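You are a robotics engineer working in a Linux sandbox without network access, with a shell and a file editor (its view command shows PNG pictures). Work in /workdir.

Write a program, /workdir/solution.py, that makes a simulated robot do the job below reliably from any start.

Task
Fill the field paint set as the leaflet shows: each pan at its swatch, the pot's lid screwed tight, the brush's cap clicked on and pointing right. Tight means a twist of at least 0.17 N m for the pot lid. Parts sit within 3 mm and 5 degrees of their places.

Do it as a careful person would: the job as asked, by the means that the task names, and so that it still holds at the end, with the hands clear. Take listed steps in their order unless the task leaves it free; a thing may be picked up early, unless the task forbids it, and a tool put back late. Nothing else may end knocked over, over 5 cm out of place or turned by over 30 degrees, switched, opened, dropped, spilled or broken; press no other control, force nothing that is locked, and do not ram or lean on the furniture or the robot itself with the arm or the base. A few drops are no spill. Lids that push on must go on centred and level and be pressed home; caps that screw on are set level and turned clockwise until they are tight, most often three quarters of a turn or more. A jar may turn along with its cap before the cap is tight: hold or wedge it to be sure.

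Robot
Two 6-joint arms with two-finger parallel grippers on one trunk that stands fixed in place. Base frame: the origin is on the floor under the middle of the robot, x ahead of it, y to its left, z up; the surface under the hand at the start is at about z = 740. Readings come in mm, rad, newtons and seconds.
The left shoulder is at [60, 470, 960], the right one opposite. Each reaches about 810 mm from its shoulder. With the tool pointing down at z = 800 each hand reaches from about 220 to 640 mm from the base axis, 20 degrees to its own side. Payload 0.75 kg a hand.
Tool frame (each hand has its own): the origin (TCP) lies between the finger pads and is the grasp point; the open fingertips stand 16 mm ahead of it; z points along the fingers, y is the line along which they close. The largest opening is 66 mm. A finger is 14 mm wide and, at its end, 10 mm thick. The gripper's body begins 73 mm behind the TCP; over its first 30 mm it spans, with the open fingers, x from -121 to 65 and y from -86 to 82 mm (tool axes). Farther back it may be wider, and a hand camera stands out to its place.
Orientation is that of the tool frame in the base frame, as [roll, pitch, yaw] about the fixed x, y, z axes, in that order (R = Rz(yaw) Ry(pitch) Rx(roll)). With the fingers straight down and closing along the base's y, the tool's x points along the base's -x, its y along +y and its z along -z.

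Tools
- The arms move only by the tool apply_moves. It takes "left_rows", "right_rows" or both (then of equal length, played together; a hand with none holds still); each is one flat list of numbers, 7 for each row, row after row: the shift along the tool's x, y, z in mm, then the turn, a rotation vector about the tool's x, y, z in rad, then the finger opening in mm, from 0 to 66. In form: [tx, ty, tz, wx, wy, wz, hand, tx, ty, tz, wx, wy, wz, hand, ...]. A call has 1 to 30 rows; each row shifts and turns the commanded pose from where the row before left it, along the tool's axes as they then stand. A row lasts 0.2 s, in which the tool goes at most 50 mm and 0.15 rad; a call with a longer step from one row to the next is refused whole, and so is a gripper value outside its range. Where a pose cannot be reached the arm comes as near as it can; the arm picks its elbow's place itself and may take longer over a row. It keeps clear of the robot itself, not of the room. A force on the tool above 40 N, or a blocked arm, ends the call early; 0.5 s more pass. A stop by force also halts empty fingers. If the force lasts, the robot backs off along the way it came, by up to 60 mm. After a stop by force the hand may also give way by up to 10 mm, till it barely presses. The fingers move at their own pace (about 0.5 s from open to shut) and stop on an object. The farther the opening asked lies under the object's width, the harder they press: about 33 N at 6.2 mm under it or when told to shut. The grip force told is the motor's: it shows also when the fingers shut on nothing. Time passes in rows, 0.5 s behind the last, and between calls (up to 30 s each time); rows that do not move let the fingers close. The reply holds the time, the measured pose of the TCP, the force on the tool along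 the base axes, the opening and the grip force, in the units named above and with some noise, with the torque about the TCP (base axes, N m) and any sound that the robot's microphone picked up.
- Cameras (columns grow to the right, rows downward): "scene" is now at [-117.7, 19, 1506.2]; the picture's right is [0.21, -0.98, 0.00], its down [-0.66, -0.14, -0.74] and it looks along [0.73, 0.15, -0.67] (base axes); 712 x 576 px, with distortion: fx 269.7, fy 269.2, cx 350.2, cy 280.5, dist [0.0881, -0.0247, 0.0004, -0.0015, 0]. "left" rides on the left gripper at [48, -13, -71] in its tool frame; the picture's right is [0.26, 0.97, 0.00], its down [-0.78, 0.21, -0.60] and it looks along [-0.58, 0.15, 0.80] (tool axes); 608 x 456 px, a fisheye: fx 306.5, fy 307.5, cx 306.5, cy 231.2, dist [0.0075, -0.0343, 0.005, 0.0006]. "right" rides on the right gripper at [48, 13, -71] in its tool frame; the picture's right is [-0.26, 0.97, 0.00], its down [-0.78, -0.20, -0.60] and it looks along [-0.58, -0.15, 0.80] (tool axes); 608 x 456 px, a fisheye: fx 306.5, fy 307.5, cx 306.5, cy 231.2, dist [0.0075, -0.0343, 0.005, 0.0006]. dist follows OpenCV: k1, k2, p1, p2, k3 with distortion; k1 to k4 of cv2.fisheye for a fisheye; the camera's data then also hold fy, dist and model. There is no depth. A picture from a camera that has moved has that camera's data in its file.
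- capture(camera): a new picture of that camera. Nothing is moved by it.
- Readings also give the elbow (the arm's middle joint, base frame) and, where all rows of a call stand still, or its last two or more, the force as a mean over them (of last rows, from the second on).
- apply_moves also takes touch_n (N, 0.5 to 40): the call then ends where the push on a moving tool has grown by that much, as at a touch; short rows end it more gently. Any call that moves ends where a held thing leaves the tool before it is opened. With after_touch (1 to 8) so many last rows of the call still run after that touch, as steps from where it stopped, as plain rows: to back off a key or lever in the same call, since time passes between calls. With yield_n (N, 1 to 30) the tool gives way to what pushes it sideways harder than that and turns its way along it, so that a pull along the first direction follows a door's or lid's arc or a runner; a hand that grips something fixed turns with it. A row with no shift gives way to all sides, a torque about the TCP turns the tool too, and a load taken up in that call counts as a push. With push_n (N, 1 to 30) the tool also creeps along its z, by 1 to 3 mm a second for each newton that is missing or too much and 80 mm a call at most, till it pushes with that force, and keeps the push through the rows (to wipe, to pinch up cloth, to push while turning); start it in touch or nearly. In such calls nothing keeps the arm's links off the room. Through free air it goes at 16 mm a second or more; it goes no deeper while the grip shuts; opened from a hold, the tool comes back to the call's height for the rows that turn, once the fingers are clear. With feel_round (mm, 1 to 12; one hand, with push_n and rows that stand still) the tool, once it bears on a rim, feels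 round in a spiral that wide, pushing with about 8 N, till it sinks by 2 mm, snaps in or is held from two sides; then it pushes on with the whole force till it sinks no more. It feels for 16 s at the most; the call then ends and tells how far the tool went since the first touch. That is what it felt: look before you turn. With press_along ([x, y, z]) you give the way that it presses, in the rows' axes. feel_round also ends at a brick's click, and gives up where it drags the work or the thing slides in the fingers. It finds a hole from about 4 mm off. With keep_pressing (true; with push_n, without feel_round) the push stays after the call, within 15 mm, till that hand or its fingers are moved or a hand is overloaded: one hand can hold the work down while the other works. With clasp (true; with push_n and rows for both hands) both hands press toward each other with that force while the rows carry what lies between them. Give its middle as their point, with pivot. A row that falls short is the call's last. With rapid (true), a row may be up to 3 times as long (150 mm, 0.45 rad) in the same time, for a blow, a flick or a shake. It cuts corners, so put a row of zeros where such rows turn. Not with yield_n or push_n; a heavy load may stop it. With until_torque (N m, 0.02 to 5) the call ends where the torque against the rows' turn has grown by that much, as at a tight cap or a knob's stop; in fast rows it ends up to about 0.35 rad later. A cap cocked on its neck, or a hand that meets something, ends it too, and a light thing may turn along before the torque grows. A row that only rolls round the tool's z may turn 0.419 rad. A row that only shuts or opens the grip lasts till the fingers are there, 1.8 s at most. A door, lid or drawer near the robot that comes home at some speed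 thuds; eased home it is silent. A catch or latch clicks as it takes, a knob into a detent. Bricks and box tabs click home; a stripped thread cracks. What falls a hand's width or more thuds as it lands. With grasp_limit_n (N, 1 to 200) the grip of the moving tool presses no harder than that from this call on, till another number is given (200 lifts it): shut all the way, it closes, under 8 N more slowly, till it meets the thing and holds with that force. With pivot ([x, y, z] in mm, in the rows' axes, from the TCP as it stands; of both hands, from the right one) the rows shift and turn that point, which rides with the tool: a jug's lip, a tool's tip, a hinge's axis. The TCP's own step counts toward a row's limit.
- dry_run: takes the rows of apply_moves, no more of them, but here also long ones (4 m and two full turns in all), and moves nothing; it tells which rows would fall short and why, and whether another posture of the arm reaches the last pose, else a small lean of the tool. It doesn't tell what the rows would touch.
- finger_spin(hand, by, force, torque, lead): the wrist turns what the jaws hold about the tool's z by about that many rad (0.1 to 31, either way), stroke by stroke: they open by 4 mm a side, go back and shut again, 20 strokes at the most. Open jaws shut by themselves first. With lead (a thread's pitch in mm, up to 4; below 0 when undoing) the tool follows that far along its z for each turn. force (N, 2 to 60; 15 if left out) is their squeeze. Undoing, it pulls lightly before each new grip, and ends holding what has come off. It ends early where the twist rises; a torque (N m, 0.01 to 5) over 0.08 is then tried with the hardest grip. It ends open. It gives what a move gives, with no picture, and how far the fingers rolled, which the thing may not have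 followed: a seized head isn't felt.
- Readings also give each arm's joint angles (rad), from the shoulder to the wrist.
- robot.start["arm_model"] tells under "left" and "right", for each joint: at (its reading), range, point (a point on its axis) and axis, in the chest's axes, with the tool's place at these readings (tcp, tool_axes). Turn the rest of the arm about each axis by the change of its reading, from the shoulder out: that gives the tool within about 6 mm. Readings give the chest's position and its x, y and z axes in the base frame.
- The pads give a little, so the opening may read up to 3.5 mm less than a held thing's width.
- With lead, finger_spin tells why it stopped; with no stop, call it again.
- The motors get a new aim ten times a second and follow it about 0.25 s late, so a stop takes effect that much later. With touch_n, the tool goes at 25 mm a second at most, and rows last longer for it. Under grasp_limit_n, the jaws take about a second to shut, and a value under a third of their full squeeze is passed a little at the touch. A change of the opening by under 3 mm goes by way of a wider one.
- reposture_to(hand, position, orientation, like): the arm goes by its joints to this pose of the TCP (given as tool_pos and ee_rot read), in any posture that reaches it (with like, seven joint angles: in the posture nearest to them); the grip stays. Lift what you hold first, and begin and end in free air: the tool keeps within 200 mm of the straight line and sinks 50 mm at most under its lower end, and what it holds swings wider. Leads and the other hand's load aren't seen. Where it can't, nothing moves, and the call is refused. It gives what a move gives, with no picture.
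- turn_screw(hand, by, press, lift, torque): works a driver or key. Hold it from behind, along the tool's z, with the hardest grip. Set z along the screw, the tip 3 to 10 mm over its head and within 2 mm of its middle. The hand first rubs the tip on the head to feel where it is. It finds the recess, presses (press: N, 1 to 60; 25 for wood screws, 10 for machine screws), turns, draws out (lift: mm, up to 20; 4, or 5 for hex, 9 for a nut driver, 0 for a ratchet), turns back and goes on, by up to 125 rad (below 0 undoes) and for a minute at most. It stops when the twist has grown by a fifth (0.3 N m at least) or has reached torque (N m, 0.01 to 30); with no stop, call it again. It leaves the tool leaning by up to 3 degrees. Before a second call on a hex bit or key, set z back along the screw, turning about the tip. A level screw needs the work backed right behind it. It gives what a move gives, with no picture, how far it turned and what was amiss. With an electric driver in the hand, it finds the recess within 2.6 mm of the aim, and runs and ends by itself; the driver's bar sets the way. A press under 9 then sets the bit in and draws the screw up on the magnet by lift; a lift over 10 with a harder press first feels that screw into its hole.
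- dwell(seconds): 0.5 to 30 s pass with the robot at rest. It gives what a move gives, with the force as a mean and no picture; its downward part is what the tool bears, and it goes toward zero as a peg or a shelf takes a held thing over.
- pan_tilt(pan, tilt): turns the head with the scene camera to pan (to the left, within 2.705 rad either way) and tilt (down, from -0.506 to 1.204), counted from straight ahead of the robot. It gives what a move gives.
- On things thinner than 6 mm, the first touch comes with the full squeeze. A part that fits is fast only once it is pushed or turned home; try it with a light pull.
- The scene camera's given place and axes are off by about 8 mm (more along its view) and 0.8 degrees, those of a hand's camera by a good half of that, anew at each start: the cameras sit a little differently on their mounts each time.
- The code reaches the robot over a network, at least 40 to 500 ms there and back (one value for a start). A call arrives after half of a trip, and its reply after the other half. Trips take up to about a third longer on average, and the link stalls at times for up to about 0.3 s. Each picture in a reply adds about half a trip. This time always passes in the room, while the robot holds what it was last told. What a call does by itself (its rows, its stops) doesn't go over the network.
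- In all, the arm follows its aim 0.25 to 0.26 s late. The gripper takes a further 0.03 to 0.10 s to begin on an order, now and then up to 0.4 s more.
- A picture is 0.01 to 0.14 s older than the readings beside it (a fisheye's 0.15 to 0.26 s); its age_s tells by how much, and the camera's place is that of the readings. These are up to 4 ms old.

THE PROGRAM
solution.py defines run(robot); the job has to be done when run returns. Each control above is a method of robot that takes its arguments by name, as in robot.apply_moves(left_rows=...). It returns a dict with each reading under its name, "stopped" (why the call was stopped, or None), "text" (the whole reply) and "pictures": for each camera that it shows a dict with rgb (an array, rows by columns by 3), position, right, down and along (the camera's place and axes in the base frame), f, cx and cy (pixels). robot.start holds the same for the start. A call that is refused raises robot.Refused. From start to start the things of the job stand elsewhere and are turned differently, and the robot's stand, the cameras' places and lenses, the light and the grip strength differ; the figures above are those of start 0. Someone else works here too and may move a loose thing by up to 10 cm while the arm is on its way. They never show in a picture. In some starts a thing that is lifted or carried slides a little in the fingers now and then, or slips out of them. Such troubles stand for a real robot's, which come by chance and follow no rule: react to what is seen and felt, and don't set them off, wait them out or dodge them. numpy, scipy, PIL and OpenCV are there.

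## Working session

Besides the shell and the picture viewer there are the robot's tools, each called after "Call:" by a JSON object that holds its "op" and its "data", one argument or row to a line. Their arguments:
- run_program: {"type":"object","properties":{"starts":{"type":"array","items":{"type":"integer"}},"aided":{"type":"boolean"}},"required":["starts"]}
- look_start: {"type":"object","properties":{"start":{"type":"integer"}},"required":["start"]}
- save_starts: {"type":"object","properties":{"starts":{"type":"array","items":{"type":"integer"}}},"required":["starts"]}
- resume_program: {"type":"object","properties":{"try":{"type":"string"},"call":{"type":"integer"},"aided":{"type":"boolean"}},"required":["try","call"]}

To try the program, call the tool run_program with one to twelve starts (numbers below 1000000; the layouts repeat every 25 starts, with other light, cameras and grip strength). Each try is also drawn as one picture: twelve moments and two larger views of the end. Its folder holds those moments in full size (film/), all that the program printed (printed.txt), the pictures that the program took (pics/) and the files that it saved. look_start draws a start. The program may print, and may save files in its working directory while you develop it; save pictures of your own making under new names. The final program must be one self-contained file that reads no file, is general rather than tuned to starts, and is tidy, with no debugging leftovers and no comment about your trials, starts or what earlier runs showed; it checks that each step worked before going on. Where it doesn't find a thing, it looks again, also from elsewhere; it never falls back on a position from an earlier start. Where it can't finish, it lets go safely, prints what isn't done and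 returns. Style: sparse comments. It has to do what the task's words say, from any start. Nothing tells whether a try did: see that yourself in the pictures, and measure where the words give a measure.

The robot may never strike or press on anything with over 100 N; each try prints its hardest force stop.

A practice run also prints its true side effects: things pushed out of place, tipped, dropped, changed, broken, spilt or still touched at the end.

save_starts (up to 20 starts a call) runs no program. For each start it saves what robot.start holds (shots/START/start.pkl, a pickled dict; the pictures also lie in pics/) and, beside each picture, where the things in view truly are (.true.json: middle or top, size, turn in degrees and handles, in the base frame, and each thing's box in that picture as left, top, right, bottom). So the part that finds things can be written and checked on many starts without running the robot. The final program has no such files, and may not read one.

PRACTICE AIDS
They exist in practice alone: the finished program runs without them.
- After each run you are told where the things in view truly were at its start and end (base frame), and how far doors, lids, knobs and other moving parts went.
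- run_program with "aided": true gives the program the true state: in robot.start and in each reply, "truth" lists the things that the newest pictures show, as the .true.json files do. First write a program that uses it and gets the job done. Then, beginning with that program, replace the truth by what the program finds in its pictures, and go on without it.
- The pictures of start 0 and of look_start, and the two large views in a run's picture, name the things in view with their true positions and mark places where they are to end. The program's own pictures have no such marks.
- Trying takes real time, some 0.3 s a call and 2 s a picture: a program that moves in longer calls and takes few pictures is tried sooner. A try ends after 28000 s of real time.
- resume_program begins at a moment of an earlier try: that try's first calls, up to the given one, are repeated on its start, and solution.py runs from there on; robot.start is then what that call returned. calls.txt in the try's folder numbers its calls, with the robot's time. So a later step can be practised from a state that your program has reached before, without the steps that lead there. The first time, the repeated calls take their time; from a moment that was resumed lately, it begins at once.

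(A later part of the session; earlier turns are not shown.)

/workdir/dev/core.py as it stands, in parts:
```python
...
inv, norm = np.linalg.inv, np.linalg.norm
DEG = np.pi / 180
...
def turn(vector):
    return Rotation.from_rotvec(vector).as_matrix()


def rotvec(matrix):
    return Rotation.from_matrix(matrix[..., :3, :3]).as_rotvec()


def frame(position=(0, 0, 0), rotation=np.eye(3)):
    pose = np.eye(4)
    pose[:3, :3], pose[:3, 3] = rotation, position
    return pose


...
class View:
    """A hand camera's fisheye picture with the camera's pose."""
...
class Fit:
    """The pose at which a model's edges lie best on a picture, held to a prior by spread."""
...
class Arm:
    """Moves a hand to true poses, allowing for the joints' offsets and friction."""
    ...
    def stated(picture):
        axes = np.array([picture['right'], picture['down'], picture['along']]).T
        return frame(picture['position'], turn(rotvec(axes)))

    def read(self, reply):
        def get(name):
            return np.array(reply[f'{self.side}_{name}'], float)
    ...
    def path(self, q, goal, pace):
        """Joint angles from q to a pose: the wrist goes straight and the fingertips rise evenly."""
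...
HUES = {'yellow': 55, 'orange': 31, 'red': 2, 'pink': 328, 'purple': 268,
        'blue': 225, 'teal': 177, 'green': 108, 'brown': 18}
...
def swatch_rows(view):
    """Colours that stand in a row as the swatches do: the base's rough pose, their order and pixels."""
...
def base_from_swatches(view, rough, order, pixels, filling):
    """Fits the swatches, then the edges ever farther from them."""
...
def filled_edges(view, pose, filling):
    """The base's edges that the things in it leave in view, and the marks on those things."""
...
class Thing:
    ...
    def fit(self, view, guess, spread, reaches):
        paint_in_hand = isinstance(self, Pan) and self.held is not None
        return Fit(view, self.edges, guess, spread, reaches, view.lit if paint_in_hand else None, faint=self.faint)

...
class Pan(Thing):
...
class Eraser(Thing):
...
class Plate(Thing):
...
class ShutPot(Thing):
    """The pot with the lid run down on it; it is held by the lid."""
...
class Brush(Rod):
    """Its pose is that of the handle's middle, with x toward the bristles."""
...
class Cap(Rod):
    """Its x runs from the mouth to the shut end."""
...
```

View /workdir/runs/031_start220/film.png

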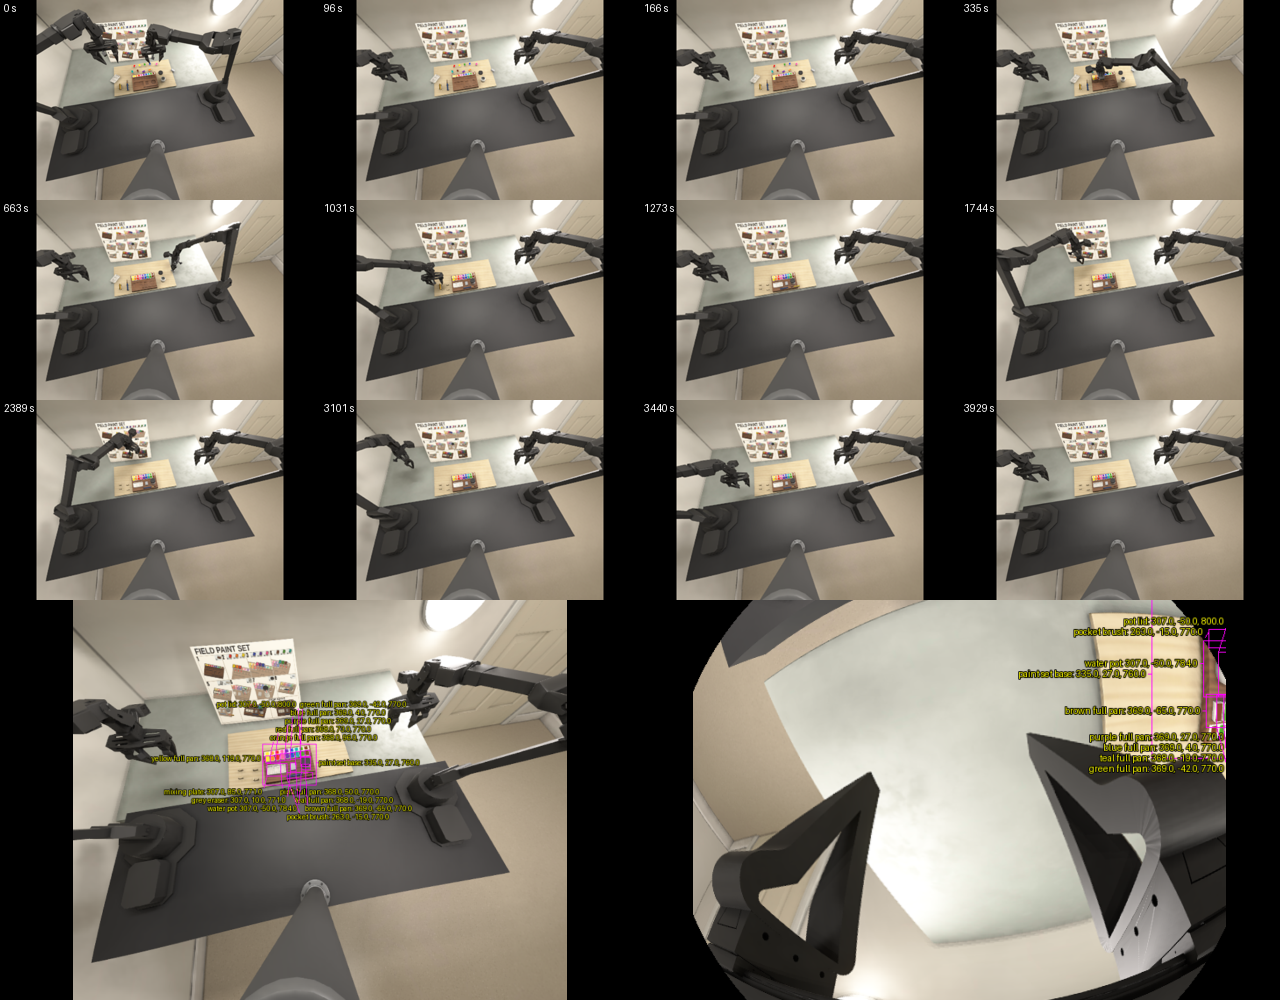

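```bash
cd /workdir/runs/031_start220; ls pics | grep png | sort -n | awk -F_ '$1>340 && $1<520' | tr '\n' ' '; echo; sed -n '370,480p' calls.txt | awk '{printf "%s:%s:%s ", $1,$2,substr($4,1,1)}'; ls film
```

```text
341_left.png 350_left.png 353_right.png 359_right.png 361_right.png 371_right.png 375_left.png 383_left.png 385_left.png 393_left.png 397_right.png 405_right.png 407_right.png 417_right.png 419_right.png 424_right.png 426_right.png 434_right.png 438_right.png 450_right.png 466_right.png 469_right.png 474_right.png 476_right.png 487_right.png 497_right.png 500_left.png 505_left.png 507_left.png 514_left.png 516_left.png 519_left.png 
370:789.7:c 371:794.6:a 372:794.8:c 373:797.9:a 374:800.0:a 375:801.4:a 376:803.8:a 377:804.1:c 378:808.3:a 379:808.5:c 380:811.0:a 381:812.8:a 382:815.0:a 383:817.4:a 384:818.7:a 385:820.5:a 386:822.0:a 387:822.3:c 388:829.4:a 389:834.8:a 390:835.0:c 391:837.1:a 392:839.0:a 393:840.4:a 394:842.1:a 395:850.6:a 396:851.8:a 397:853.2:a 398:855.1:a 399:861.9:a 400:868.8:a 401:872.6:a 402:872.9:c 403:875.2:a 404:877.0:a 405:878.8:a 406:881.0:a 407:882.7:a 408:884.1:a 409:885.9:a 410:895.9:a 411:897.0:a 412:898.6:a 413:900.6:a 414:907.4:a 415:914.2:a 416:916.6:a 417:916.9:c 418:921.9:a 419:922.1:c 420:925.1:a 421:927.4:a 422:928.7:a 423:931.1:a 424:931.3:c 425:937.6:a 426:937.8:c 427:942.6:a 428:944.7:a 429:947.5:a 430:948.8:a 431:950.4:a 432:951.9:a 433:953.3:a 434:956.2:a 435:960.5:a 436:964.7:a 437:965.0:c 438:967.4:a 439:969.5:a 440:971.5:a 441:973.5:a 442:975.6:a 443:977.0:a 444:978.6:a 445:980.2:a 446:980.4:c 447:985.7:a 448:990.3:a 449:990.5:c 450:992.6:a 451:994.6:a 452:996.0:a 453:998.3:a 454:998.6:c 455:1004.8:a 456:1005.0:c 457:1007.8:a 458:1009.6:a 459:1011.4:a 460:1013.0:a 461:1014.5:a 462:1016.1:a 463:1016.4:c 464:1022.1:a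 465:1022.3:c 466:1031.1:a 467:1031.3:c 468:1038.0:a 469:1040.0:a 470:1041.3:a 471:1043.7:a 472:1044.0:c 473:1047.9:a 474:1050.3:a 475:1052.0:a 476:1053.2:a 477:1054.9:a 478:1056.5:a 479:1056.7:c 480:1059.8:a 00_0s.png
01_96s.png
02_166s.png
03_335s.png
04_663s.png
05_1031s.png
06_1273s.png
07_1744s.png
08_2389s.png
09_3101s.png
10_3440s.png
11_3929s.png
```

```bash
cd /workdir/runs/031_start220; sed -n '476,540p' calls.txt | awk '{printf "%s:%s:%s ", $1,$2,substr($4,1,1)}'; echo; ls pics | grep png | sort -n | awk -F_ '$1>495 && $1<600' | tr '\n' ' '
python3 - <<'EOF'
import glob,os
from PIL import Image, ImageDraw
fs=sorted(glob.glob('/workdir/runs/031_start220/pics/*.png'),key=lambda f:int(os.path.basename(f).split('_')[0]))
fs=[f for f in fs if int(os.path.basename(f).split('_')[0])>=487][:16]
W,H=456,342
im=Image.new('RGB',(W*4,H*4))
for i,f in enumerate(fs):
    t=Image.open(f).convert('RGB').resize((W,H)); ImageDraw.Draw(t).text((4,4),os.path.basename(f),fill=(255,255,0)); im.paste(t,(i%4*W,i//4*H))
im.save('/workdir/dev/m220.png')
EOF
```

```text
476:1053.2:a 477:1054.9:a 478:1056.5:a 479:1056.7:c 480:1059.8:a 481:1060.0:c 482:1062.5:a 483:1064.5:a 484:1065.8:a 485:1068.2:a 486:1068.4:c 487:1074.1:a 488:1074.4:c 489:1079.1:a 490:1081.2:a 491:1085.0:a 492:1086.4:a 493:1088.0:a 494:1089.5:a 495:1096.0:a 496:1098.1:a 497:1100.6:a 498:1106.1:a 499:1106.3:c 500:1111.6:a 501:1113.6:a 502:1116.9:a 503:1119.0:a 504:1121.0:a 505:1122.3:a 506:1123.7:a 507:1125.1:a 508:1126.4:a 509:1127.8:a 510:1129.1:a 511:1130.3:a 512:1132.1:a 513:1133.5:a 514:1134.8:a 515:1135.9:a 516:1137.3:a 517:1138.7:a 518:1142.0:a 519:1144.4:a 520:1145.7:a 521:1147.9:a 522:1149.3:a 523:1151.5:a 524:1156.6:a 525:1161.6:a 526:1163.8:a 527:1166.5:a 528:1171.9:a 529:1172.2:c 530:1175.0:a 531:1177.2:a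 532:1182.2:a 533:1189.0:a 534:1189.2:c 535:1195.6:a 536:1201.4:a 537:1201.6:c 538:1203.3:a 539:1205.5:a 540:1210.7:a 
497_right.png 500_left.png 505_left.png 507_left.png 514_left.png 516_left.png 519_left.png 524_left.png 531_left.png 533_left.png 538_left.png 540_left.png 552_right.png 583_right.png 588_right.png 591_left.png 597_right.png 599_right.png 
```

View /workdir/dev/m220.png

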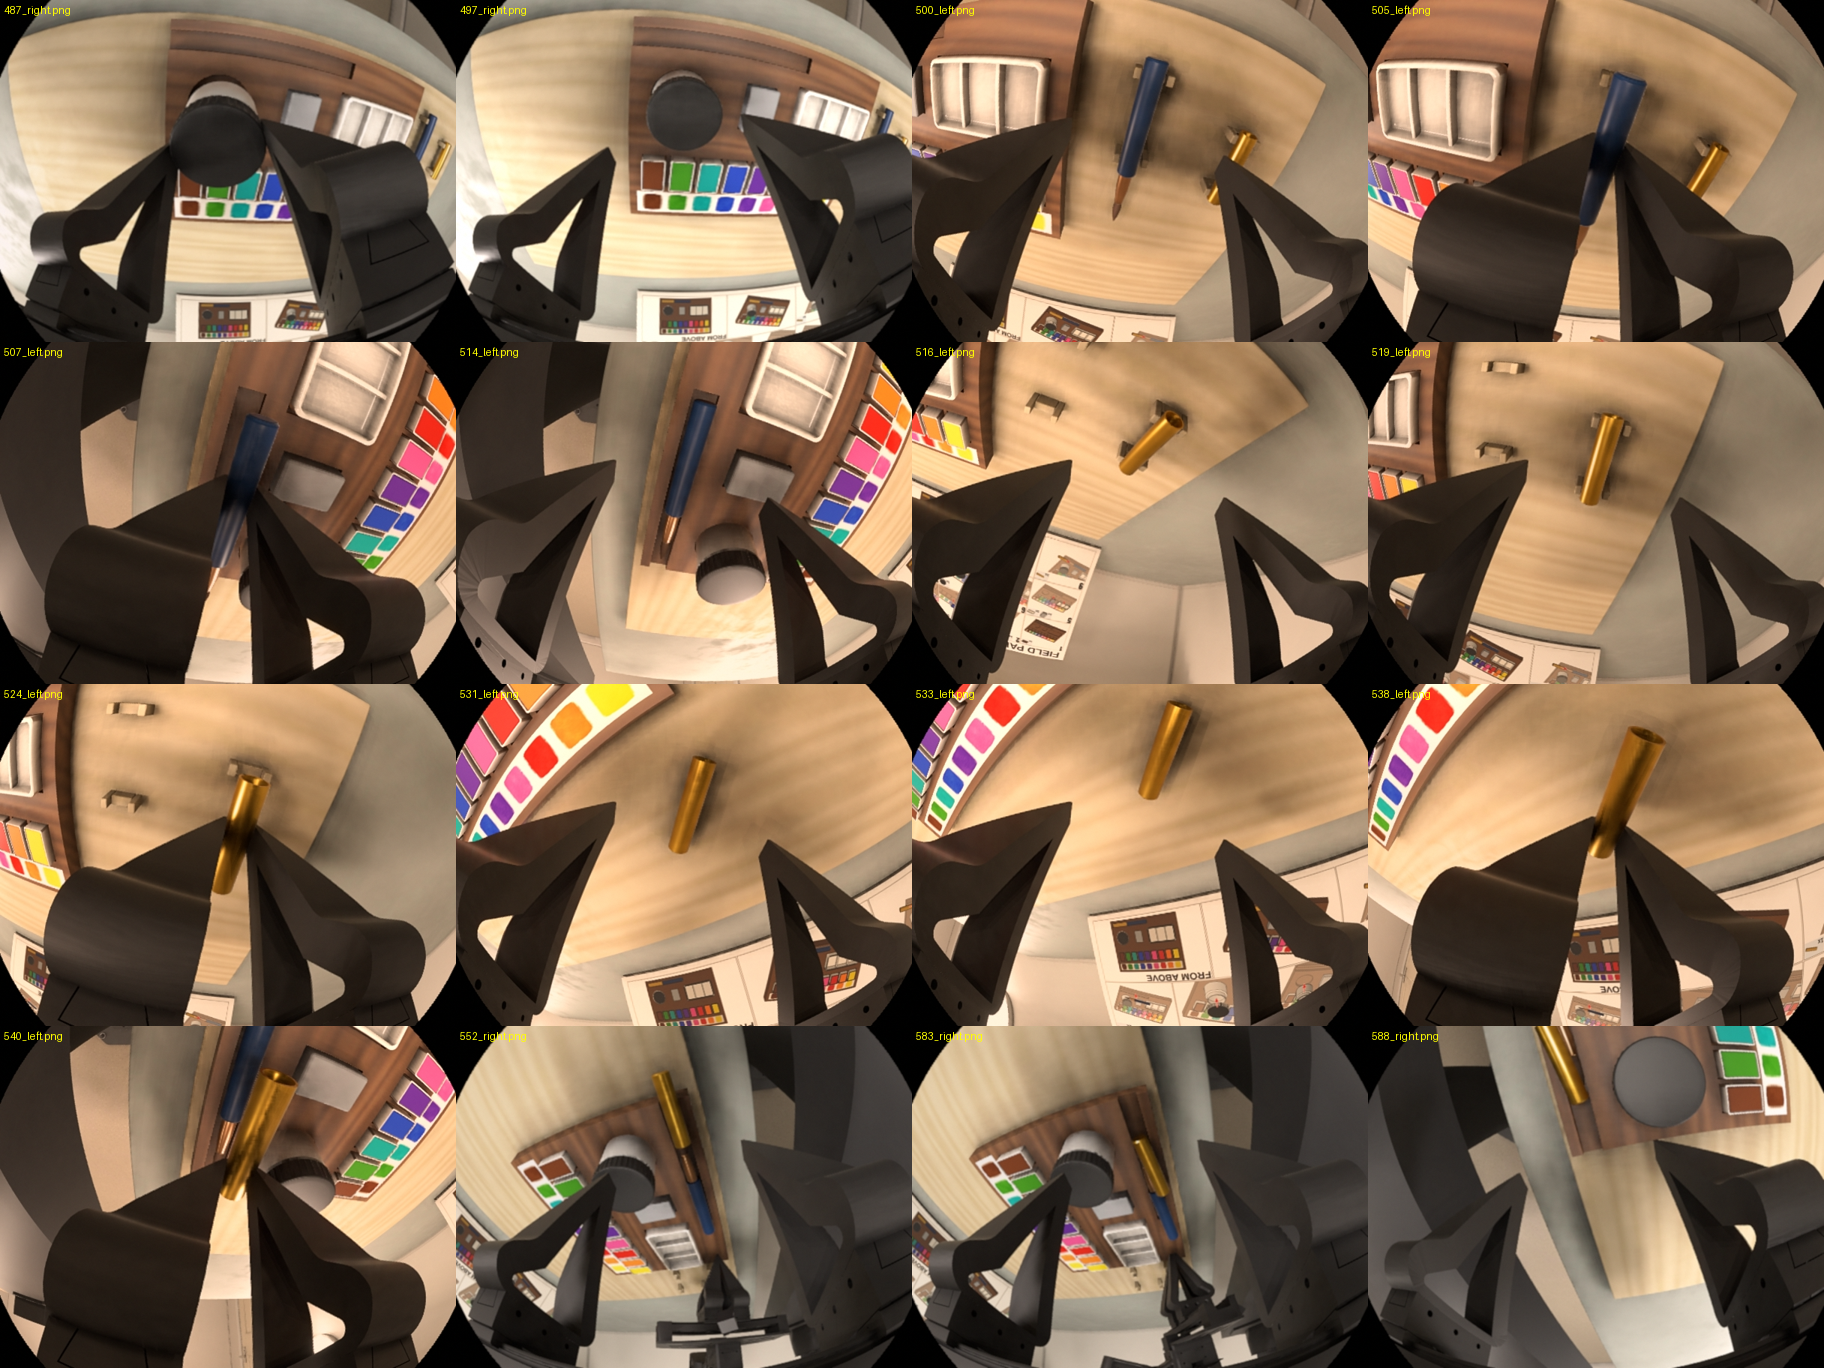

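```bash
cd /workdir/runs/031_start220; python3 - <<'EOF'
import glob,os
from PIL import Image, ImageDraw
P='/workdir/runs/031_start220/pics/'
fs=sorted(glob.glob(P+'*.png'),key=lambda f:int(os.path.basename(f).split('_')[0]))
im=Image.new('RGB',(1800,1300))
for i,(n,box) in enumerate([('552_right',(190,40,410,330)),('583_right',(190,40,410,330)),('514_left',(230,40,450,330))]):
    t=Image.open(P+n+'.png').convert('RGB').crop(box).resize((600,790),Image.LANCZOS); ImageDraw.Draw(t).text((4,4),n,fill=(255,255,0)); im.paste(t,(i*600,0))
fs=[f for f in fs if int(os.path.basename(f).split('_')[0])>=591][:10]
for i,f in enumerate(fs):
    t=Image.open(f).convert('RGB').resize((340,255)); ImageDraw.Draw(t).text((4,4),os.path.basename(f),fill=(255,255,0)); im.paste(t,(i%5*360,790+i//5*255))
im.save('/workdir/dev/m220b.png')
EOF
```

```text
(no output)
```

View /workdir/dev/m220b.png

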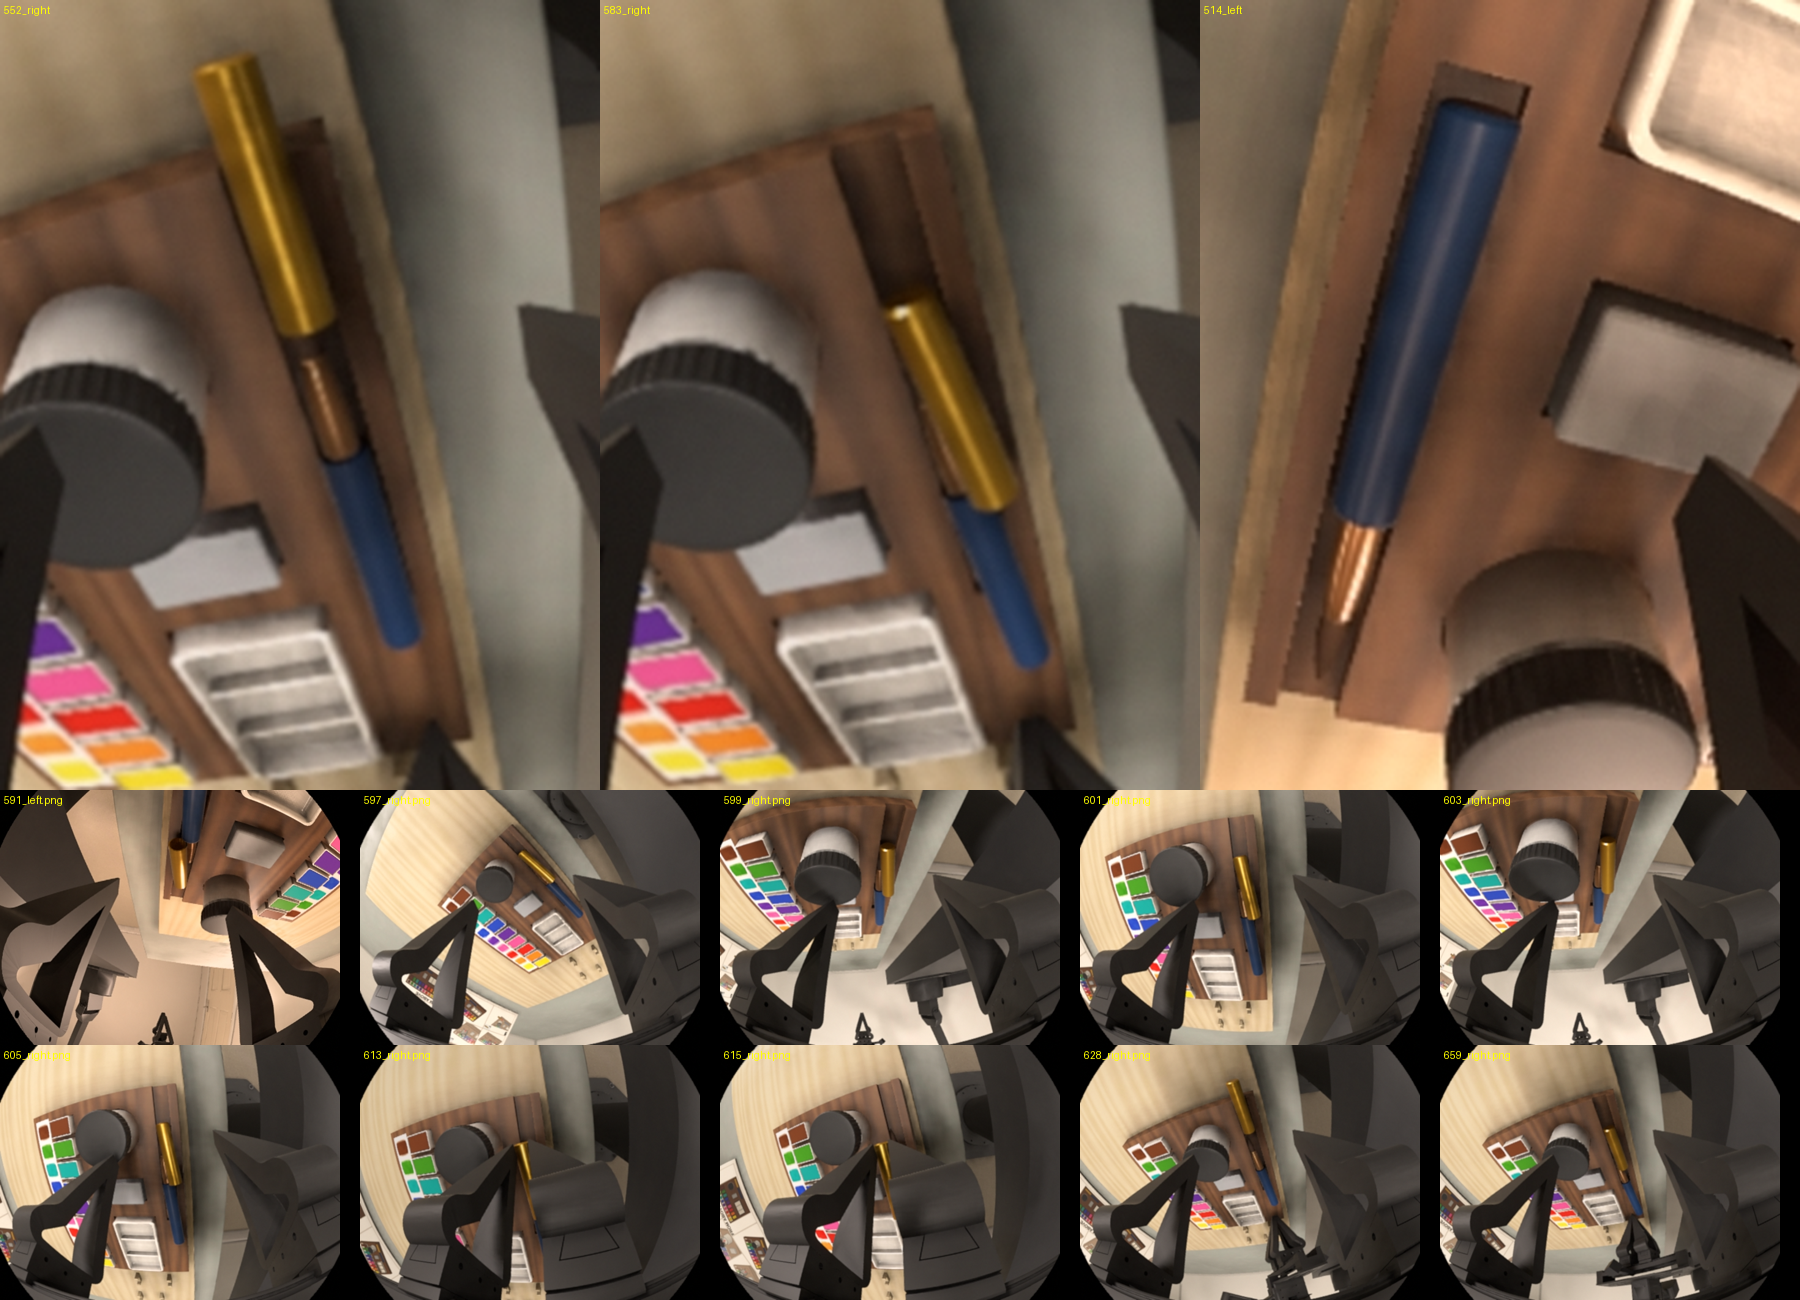

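```bash
cd /workdir/dev; cp ../solution.py final_030.py; cat x14.py; cat hooks.py; cat x12.py
cat > ../solution.py <<'EOF'
import numpy as np
def show(r,tag):
    T=r.get('truth') or []; T=T['things'] if isinstance(T,dict) else T
    for t in T:
        if any(n in t['name'] for n in ('brush','base')): print(tag,t['name'],t['centre'],t['yaw'],t['tilt'])
    print(tag,r['left_tool_pos'],r['left_ee_rot'],r['left_gripper_width'],r['left_ft_force'])
def run(robot):
    show(robot.start,'start')
    show(robot.capture(camera='left'),'left')
    show(robot.capture(camera='scene'),'scene')
EOF
```

```text
@logged
def run(robot):
    job=restore(robot,'026_start101',300);s=job.scene
    job.place(s.eraser)
    job.place(s.plate)
import pickle as _pickle, time as _time, traceback as _traceback
np.set_printoptions(precision=2, suppress=True, linewidth=200)
LOG = {'calls': [], 'notes': []}
_t0 = _time.time()
_out = None


def say(*a):
    global _out
    if _out is None:
        _out = open('log.txt', 'w')
    print('%3d %4.0fs' % (len(LOG['calls']), _time.time() - _t0), *[('%.2f' % v if isinstance(v, float) else v) for v in a], file=_out, flush=True)


class Spy:
    def __init__(self, robot):
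        self.robot, self.start, self.Refused = robot, robot.start, robot.Refused
        LOG['start'] = self.light(robot.start)

    @staticmethod
    def light(r):
        r = dict(r)
        r['pictures'] = {k: {a: b for a, b in p.items() if a != 'rgb'} for k, p in (r.get('pictures') or {}).items()}
        return r

    def __getattr__(self, name):
        def call(**kw):
            t = _time.time()
            try:
                r = getattr(self.robot, name)(**kw)
            except self.Refused as e:
                say('REFUSED', name, e)
                raise
            LOG['calls'].append((name, kw, self.light(r), _time.time() - t))
            if r.get('stopped'):
                say('STOPPED', name, r['stopped'])
            return r
        return call


def note(kind, **kw):
    LOG['notes'].append((len(LOG['calls']), kind, kw))


def _arm_note(self, kind, **kw):
    note(kind, side=self.side, q=self.q.copy(), way=self.way.copy(), command=self.command.copy(), offset=self.offset.copy(), force=self.force, **kw)


Arm.note = _arm_note
_look = Arm.look


def _logged_look(self):
    v = _look(self)
    v.call = len(LOG['calls'])
    note('view', side=self.side, q=self.q.copy(), width=self.width, offset=self.offset.copy(), mount=self.mount.copy())
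    return v


Arm.look = _logged_look


def logged(f):
    def run(robot):
        try:
            f(Spy(robot))
        except Exception:
            say(_traceback.format_exc())
            print(_traceback.format_exc()[-600:])
        finally:
            say('end')
            _pickle.dump(LOG, open('log.pkl', 'wb'))
    return run


def restore(robot, name, call):
    """Rebuilds the job as it was at a call of an earlier try."""
    import glob
    log = _pickle.load(open(glob.glob(f'/workdir/runs/{name}*')[0] + '/log.pkl', 'rb'))
    now, robot.start = robot.start, log['start']
    LOG['start'] = log['start']
    job = Job(robot)
    for arm in job.arms:
        view = [kw for n, k, kw in log['notes'] if k == 'view' and kw['side'] == arm.side and n <= call][-1]
        go = [kw for n, k, kw in log['notes'] if k == 'go' and kw['side'] == arm.side and n <= call][-1]
        arm.offset = [kw for n, k, kw in log['notes'] if k == 'go' and kw['side'] == arm.side][-1]['offset']
        arm.mount = [kw for n, k, kw in log['notes'] if k == 'view' and kw['side'] == arm.side][-1]['mount']
        arm.command, arm.way, arm.doubt = go['command'], go['way'], 0.35
        arm.opening = [c[1][arm.side + '_rows'][-1] for c in log['calls'][:call] if arm.side + '_rows' in c[1]][-1]
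        arm.read(now)
    states = [kw for n, k, kw in log['notes'] if k == 'scene' and n <= call]
    if states:
        state = states[-1]
        job.scene.base, job.scene.mat, job.scene.fixtures = state['base'], state['mat'], state['fixtures']
        if 'lid' not in state['things']:
            job.scene.pot = job.scene.join(job.scene.pot, ShutPot())
        if 'cap' not in state['things']:
            job.scene.brush = job.scene.join(job.scene.brush, CappedBrush())
        for thing in job.scene.things:
            thing.__dict__.update(state['things'][thing.name])
        for arm, load in zip(job.arms, state['loads']):
            arm.load = next((t for t in job.scene.things if t.name == load), None)
    return job


def _snapshot(job):
    s = job.scene
    note('scene', base=s.base, mat=s.mat, fixtures=list(s.fixtures), loads=[a.load and a.load.name for a in job.arms],
         things={t.name: {k: getattr(t, k) for k in ('pose', 'held', 'last_seen', 'placed', 'fast', 'seen_from', 'turned', 'mouth_seen') if hasattr(t, k)} for t in s.things})


_move = Job.move


def _logged_move(self, *a, **k):
    _snapshot(self)
    return _move(self, *a, **k)


Job.move = _logged_move
_seek=Job.seek
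def seek(self,thing,n=[0]):
    n[0]+=1
    if n[0]>10: raise RuntimeError('too many seeks')
    _seek(self,thing)
Job.seek=seek
_rec=Job.recover
def recover(self,n=[0]):
    n[0]+=1
    if n[0]>12: raise RuntimeError('too many troubles')
    _rec(self)
Job.recover=recover
run=logged(run)
```

Call:
{"op": "resume_program", "data": {
  "try": "031_start220",
  "call": 490,
  "aided": true
}}

```text
start 220: the program crashed; ended at 1072 s after 1 calls; force stops 0; side effects: fp cap is still touched; picture: runs/032_start220/film.png
truly, at the start (base frame, mm): paint set base middle [342.0, 22.0, 760.0], turned -89.0 degrees; yellow full pan middle [536.0, 50.0, 757.0], turned -80.0 degrees; orange full pan middle [461.0, -42.0, 757.0], turned -155.0 degrees; red full pan middle [536.0, 102.0, 757.0], turned -103.0 degrees; pink full pan middle [522.0, -120.0, 757.0], turned 63.0 degrees; purple full pan middle [454.0, 20.0, 757.0], turned 23.0 degrees; blue full pan middle [538.0, -54.0, 757.0], turned -103.0 degrees; teal full pan middle [471.0, 128.0, 757.0], turned -80.0 degrees; green full pan middle [537.0, -2.0, 757.0], turned -85.0 degrees; brown full pan middle [471.0, 76.0, 757.0], turned -85.0 degrees; mixing plate middle [417.0, 289.0, 758.0], turned 143.0 degrees; grey eraser middle [419.0, -265.0, 755.0], turned -26.0 degrees; water pot middle [323.0, -146.0, 771.0], turned 14.0 degrees; pocket brush middle [328.0, 181.0, 765.0], turned -89.0 degrees; pot lid middle [414.0, -141.0, 757.0], turned -83.0 degrees; brush cap middle [321.0, 246.0, 765.0], turned -89.0 degrees
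truly, at the end (base frame, mm): paint set base middle [333.0, 29.0, 760.0], turned -90.0 degrees; red full pan middle [367.0, 75.0, 770.0], turned -90.0 degrees; pink full pan middle [367.0, 52.0, 770.0], turned 90.0 degrees; purple full pan middle [367.0, 29.0, 770.0], turned 90.0 degrees; blue full pan middle [368.0, 6.0, 770.0], turned -90.0 degrees; teal full pan middle [368.0, -17.0, 770.0], turned -90.0 degrees; green full pan middle [368.0, -40.0, 770.0], turned 90.0 degrees; brown full pan middle [368.0, -63.0, 770.0], turned -90.0 degrees; mixing plate middle [305.0, 87.0, 771.0], turned 90.0 degrees; grey eraser middle [305.0, 12.0, 773.0], turned -89.0 degrees; water pot middle [305.0, -47.0, 784.0], turned -117.0 degrees; pocket brush middle [263.0, -16.0, 770.0], turned -180.0 degrees; pot lid middle [305.0, -47.0, 801.0], turned -26.0 degrees; brush cap middle [264.0, -106.0, 771.0], turned 180.0 degrees; paint set board middle [407.0, 23.0, 752.0], turned -89.0 degrees
start paint set base [333.0, 29.0, 760.0] -90.0 0
start pocket brush [263.0, -16.0, 770.0] -180.0 90
start brush cap [264.0, -105.0, 771.0] 180.0 90
start [259.5, -125.4, 780.5] [2.944, 0.251, 1.482] 11.0 [-0.8, 3.7, 2.1]
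left paint set base [333.0, 29.0, 760.0] -90.0 0
left pocket brush [263.0, -16.0, 770.0] -180.0 90
left brush cap [264.0, -106.0, 771.0] 180.0 90
Traceback (most recent call last):
  File "solution.py", line 9, in run
    show(robot.capture(camera='left'),'left')
    ~~~~^^^^^^^^^^^^^^^^^^^^^^^^^^^^^^^^^^^^^
  File "solution.py", line 6, in show
    print(tag,r['left_tool_pos'],r['left_ee_rot'],r['left_gripper_width'],r['left_ft_force'])
              ~^^^^^^^^^^^^^^^^^
KeyError: 'left_tool_pos'
```

```bash
cd /workdir/dev; cat > ../solution.py <<'EOF'
import numpy as np
def show(r,tag):
    T=r.get('truth') or []; T=T['things'] if isinstance(T,dict) else T
    for t in T:
        if any(n in t['name'] for n in ('brush','base')): print(tag,t['name'],t['centre'],t['yaw'],t['tilt'])
    print(tag,r.get('left_tool_pos'),r.get('left_ee_rot'),r.get('left_gripper_width'),r.get('left_ft_force'))
def run(robot):
    show(robot.start,'start')
    show(robot.capture(camera='right'),'right')
EOF
cat > f220.py <<'EOF'
import sys,json,numpy as np
from PIL import Image
exec(open('/workdir/dev/final_030.py').read())
np.set_printoptions(precision=1,suppress=True)
def load(run,n):
    p=json.load(open(f'/workdir/runs/{run}/pics/{n}.json')); p['rgb']=np.array(Image.open(f'/workdir/runs/{run}/pics/{n}.png').convert('RGB'))
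    return View(p,Arm.stated(p))
if __name__=='__main__':
  for n in sys.argv[2:]:
    v=load(sys.argv[1],n)
    fill=[Pan(c) for c in HUES]+[Eraser(),Plate(),ShutPot()]
    best=None
    for row in swatch_rows(v):
        g=base_from_swatches(v,*row,fill); e=filled_edges(v,g,fill)
        f=Fit(v,lambda eye:e,g,(10,10,10,.05,.05,.05),(6,4,3,2,2))
        if best is None or f.support>best.support: best=f
    if best is None: print(n,'no base'); continue
    B=best.pose; print(n,'base',B[:3,3],round(best.share,2),best.support)
    for th,xs in ((Brush(),range(-16,12,3)),(Cap(),range(-10,50,3))):
        fits=[th.fit(v,B@th.seat@frame((x,0,z),turn((0,p*DEG,0))),(3,1,1.5,.02,.06,.03),(5,4,3,2,2)) for x in xs for z,p in ((0,0),(2,4),(2,-4))]
        for f in sorted(fits,key=lambda f:-f.quality)[:3]:
            off=inv(B@th.seat)@f.pose
            print('   ',th.name,off[:3,3],rotvec(off)/DEG,round(f.quality,2),round(f.share,2))
EOF
export OMP_NUM_THREADS=1 OPENBLAS_NUM_THREADS=1; timeout 500 python3 f220.py 031_start220 514_left 552_right 583_right 601_right 628_right 659_right
```

```text
514_left base [339.2  23.6 772.2] 0.73 515
    brush [5.4 0.6 1.5] [0.  3.2 0.5] 0.78 0.84
    brush [5.4 0.6 1.5] [0.  3.2 0.5] 0.78 0.84
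    brush [5.5 0.6 1.2] [0.  2.7 0.4] 0.78 0.85
    cap [9.3 0.4 2.8] [0.  4.9 1. ] 0.21 0.28
    cap [11.9  0.8  1. ] [-0.   0.1  0.2] 0.21 0.26
    cap [9.8 0.5 2.6] [0.  3.9 0.9] 0.2 0.27
552_right base [340.3  23.5 757.1] 0.52 449
    brush [-11.7  -0.5   4.2] [-0.1 -1.4  0.1] 0.8 0.9
    brush [-11.8  -0.5   4.2] [-0.1 -1.5  0.1] 0.8 0.88
    brush [-12.1  -0.5   3.8] [-0.1 -1.2  0.2] 0.8 0.88
    cap [29.3 -1.   0.1] [0.1 5.5 0.8] 0.64 0.78
    cap [29.3 -1.   0.2] [0.1 5.5 0.8] 0.63 0.79
    cap [29.5 -1.   0.6] [0.1 5.  0.7] 0.62 0.78
583_right base [340.2  23.3 757.4] 0.5 427
    brush [-4.1 -1.1  4. ] [0.2 5.3 4.4] 0.42 0.52
    brush [-3.9 -1.2  4.4] [-0.1  1.   3.6] 0.42 0.52
    brush [-8.1 -1.   2.1] [0.  4.5 4.4] 0.42 0.47
    cap [-17.1  -1.6  -0.9] [-0.  -1.7  5.6] 0.38 0.47
    cap [-17.1  -1.9   0.6] [-0.2 -4.7  4.9] 0.36 0.45
    cap [-9.8 -0.7 -1.5] [-0.  -4.3  4.9] 0.34 0.42
601_right base [343.3  17.4 741.7] 0.28 249
    brush [2.9 1.5 0.3] [ 0.  -0.1  0.8] 0.17 0.2
    brush [-0.6  1.2  2.2] [ 0.  -3.9  0.3] 0.17 0.2
    brush [1.6 1.2 2.3] [ 0.  -4.1  0.3] 0.17 0.21
    cap [8.5 0.6 0.9] [ 0.  -1.8  5.3] 0.26 0.31
    cap [8.2 0.4 3.1] [-0.1 -4.7  5.2] 0.26 0.36
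    cap [8.3 0.4 3. ] [-0.2 -4.7  5.1] 0.25 0.31
628_right base [339.8  23.1 756.9] 0.49 418
    brush [-21.2  -2.1   4.4] [-0.2  0.4  4.4] 0.57 0.65
    brush [-15.   -1.8   4.8] [-0.1 -1.   3.9] 0.56 0.63
    brush [-16.1  -1.8   4.6] [-0.1 -0.9  4. ] 0.55 0.62
    cap [28.5 -0.  -0.5] [0.1 0.3 1.2] 0.68 0.77
    cap [28.6 -0.1 -0.3] [0.2 0.3 1.2] 0.68 0.77
    cap [28.5 -0.  -0.6] [0.1 0.4 1.2] 0.67 0.77
659_right base [339.8  22.9 756.9] 0.48 412
    brush [-19.   -1.7   2.8] [0.1 5.9 3.9] 0.35 0.44
    brush [-20.6  -1.8   3.2] [-0.1 -0.1  2.9] 0.34 0.43
    brush [-16.7  -1.6   2.9] [0.1 5.9 3.8] 0.34 0.42
    cap [-12.8  -0.2  -1.2] [ 0.  -2.5  2.6] 0.31 0.41
    cap [-13.   -0.5   0.4] [-0.1 -6.1  2.2] 0.31 0.42
    cap [-10.2  -0.1  -1. ] [ 0.  -2.9  2.8] 0.3 0.39
```

Call:
{"op": "resume_program", "data": {
  "try": "031_start220",
  "call": 499,
  "aided": true
}}

```text
start 220: the program ran to its end; ended at 1097 s after 1 calls; force stops 0; side effects: fp base is still touched; picture: runs/033_start220/film.png
truly, at the start (base frame, mm): paint set base middle [342.0, 22.0, 760.0], turned -89.0 degrees; yellow full pan middle [536.0, 50.0, 757.0], turned -80.0 degrees; orange full pan middle [461.0, -42.0, 757.0], turned -155.0 degrees; red full pan middle [536.0, 102.0, 757.0], turned -103.0 degrees; pink full pan middle [522.0, -120.0, 757.0], turned 63.0 degrees; purple full pan middle [454.0, 20.0, 757.0], turned 23.0 degrees; blue full pan middle [538.0, -54.0, 757.0], turned -103.0 degrees; teal full pan middle [471.0, 128.0, 757.0], turned -80.0 degrees; green full pan middle [537.0, -2.0, 757.0], turned -85.0 degrees; brown full pan middle [471.0, 76.0, 757.0], turned -85.0 degrees; mixing plate middle [417.0, 289.0, 758.0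], turned 143.0 degrees; grey eraser middle [419.0, -265.0, 755.0], turned -26.0 degrees; water pot middle [323.0, -146.0, 771.0], turned 14.0 degrees; pocket brush middle [328.0, 181.0, 765.0], turned -89.0 degrees; pot lid middle [414.0, -141.0, 757.0], turned -83.0 degrees; brush cap middle [321.0, 246.0, 765.0], turned -89.0 degrees
truly, at the end (base frame, mm): paint set base middle [333.0, 28.0, 760.0], turned -90.0 degrees; yellow full pan middle [367.0, 120.0, 770.0], turned -90.0 degrees; orange full pan middle [367.0, 97.0, 770.0], turned -90.0 degrees; red full pan middle [367.0, 74.0, 770.0], turned -90.0 degrees; pink full pan middle [367.0, 52.0, 770.0], turned 90.0 degrees; purple full pan middle [367.0, 28.0, 770.0], turned 90.0 degrees; blue full pan middle [368.0, 5.0, 770.0], turned -90.0 degrees; teal full pan middle [368.0, -18.0, 770.0], turned -90.0 degrees; green full pan middle [368.0, -41.0, 770.0], turned 90.0 degrees; brown full pan middle [368.0, -64.0, 770.0], turned -90.0 degrees; mixing plate middle [305.0, 87.0, 771.0], turned 90.0 degrees; grey eraser middle [305.0, 12.0, 773.0], turned -89.0 degrees; water pot middle [305.0, -47.0, 784.0], turned -117.0 degrees; pocket brush middle [263.0, -5.0, 770.0], turned 176.0 degrees; pot lid middle [305.0, -47.0, 800.0], turned -26.0 degrees; brush cap middle [262.0, -80.0, 771.0], turned 171.0 degrees
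start paint set base [333.0, 28.0, 760.0] -90.0 0
start pocket brush [263.0, -5.0, 770.0] 176.0 94
start brush cap [262.0, -80.0, 771.0] 171.0 99
start [264.1, 123.4, 781.9] [-3.117, 0.04, -2.025] 0.1 [-5.0, 13.1, 25.2]
right paint set base [333.0, 28.0, 760.0] -90.0 0
right pocket brush [263.0, -5.0, 770.0] 176.0 94
right brush cap [262.0, -80.0, 771.0] 171.0 99
right None None None None
```

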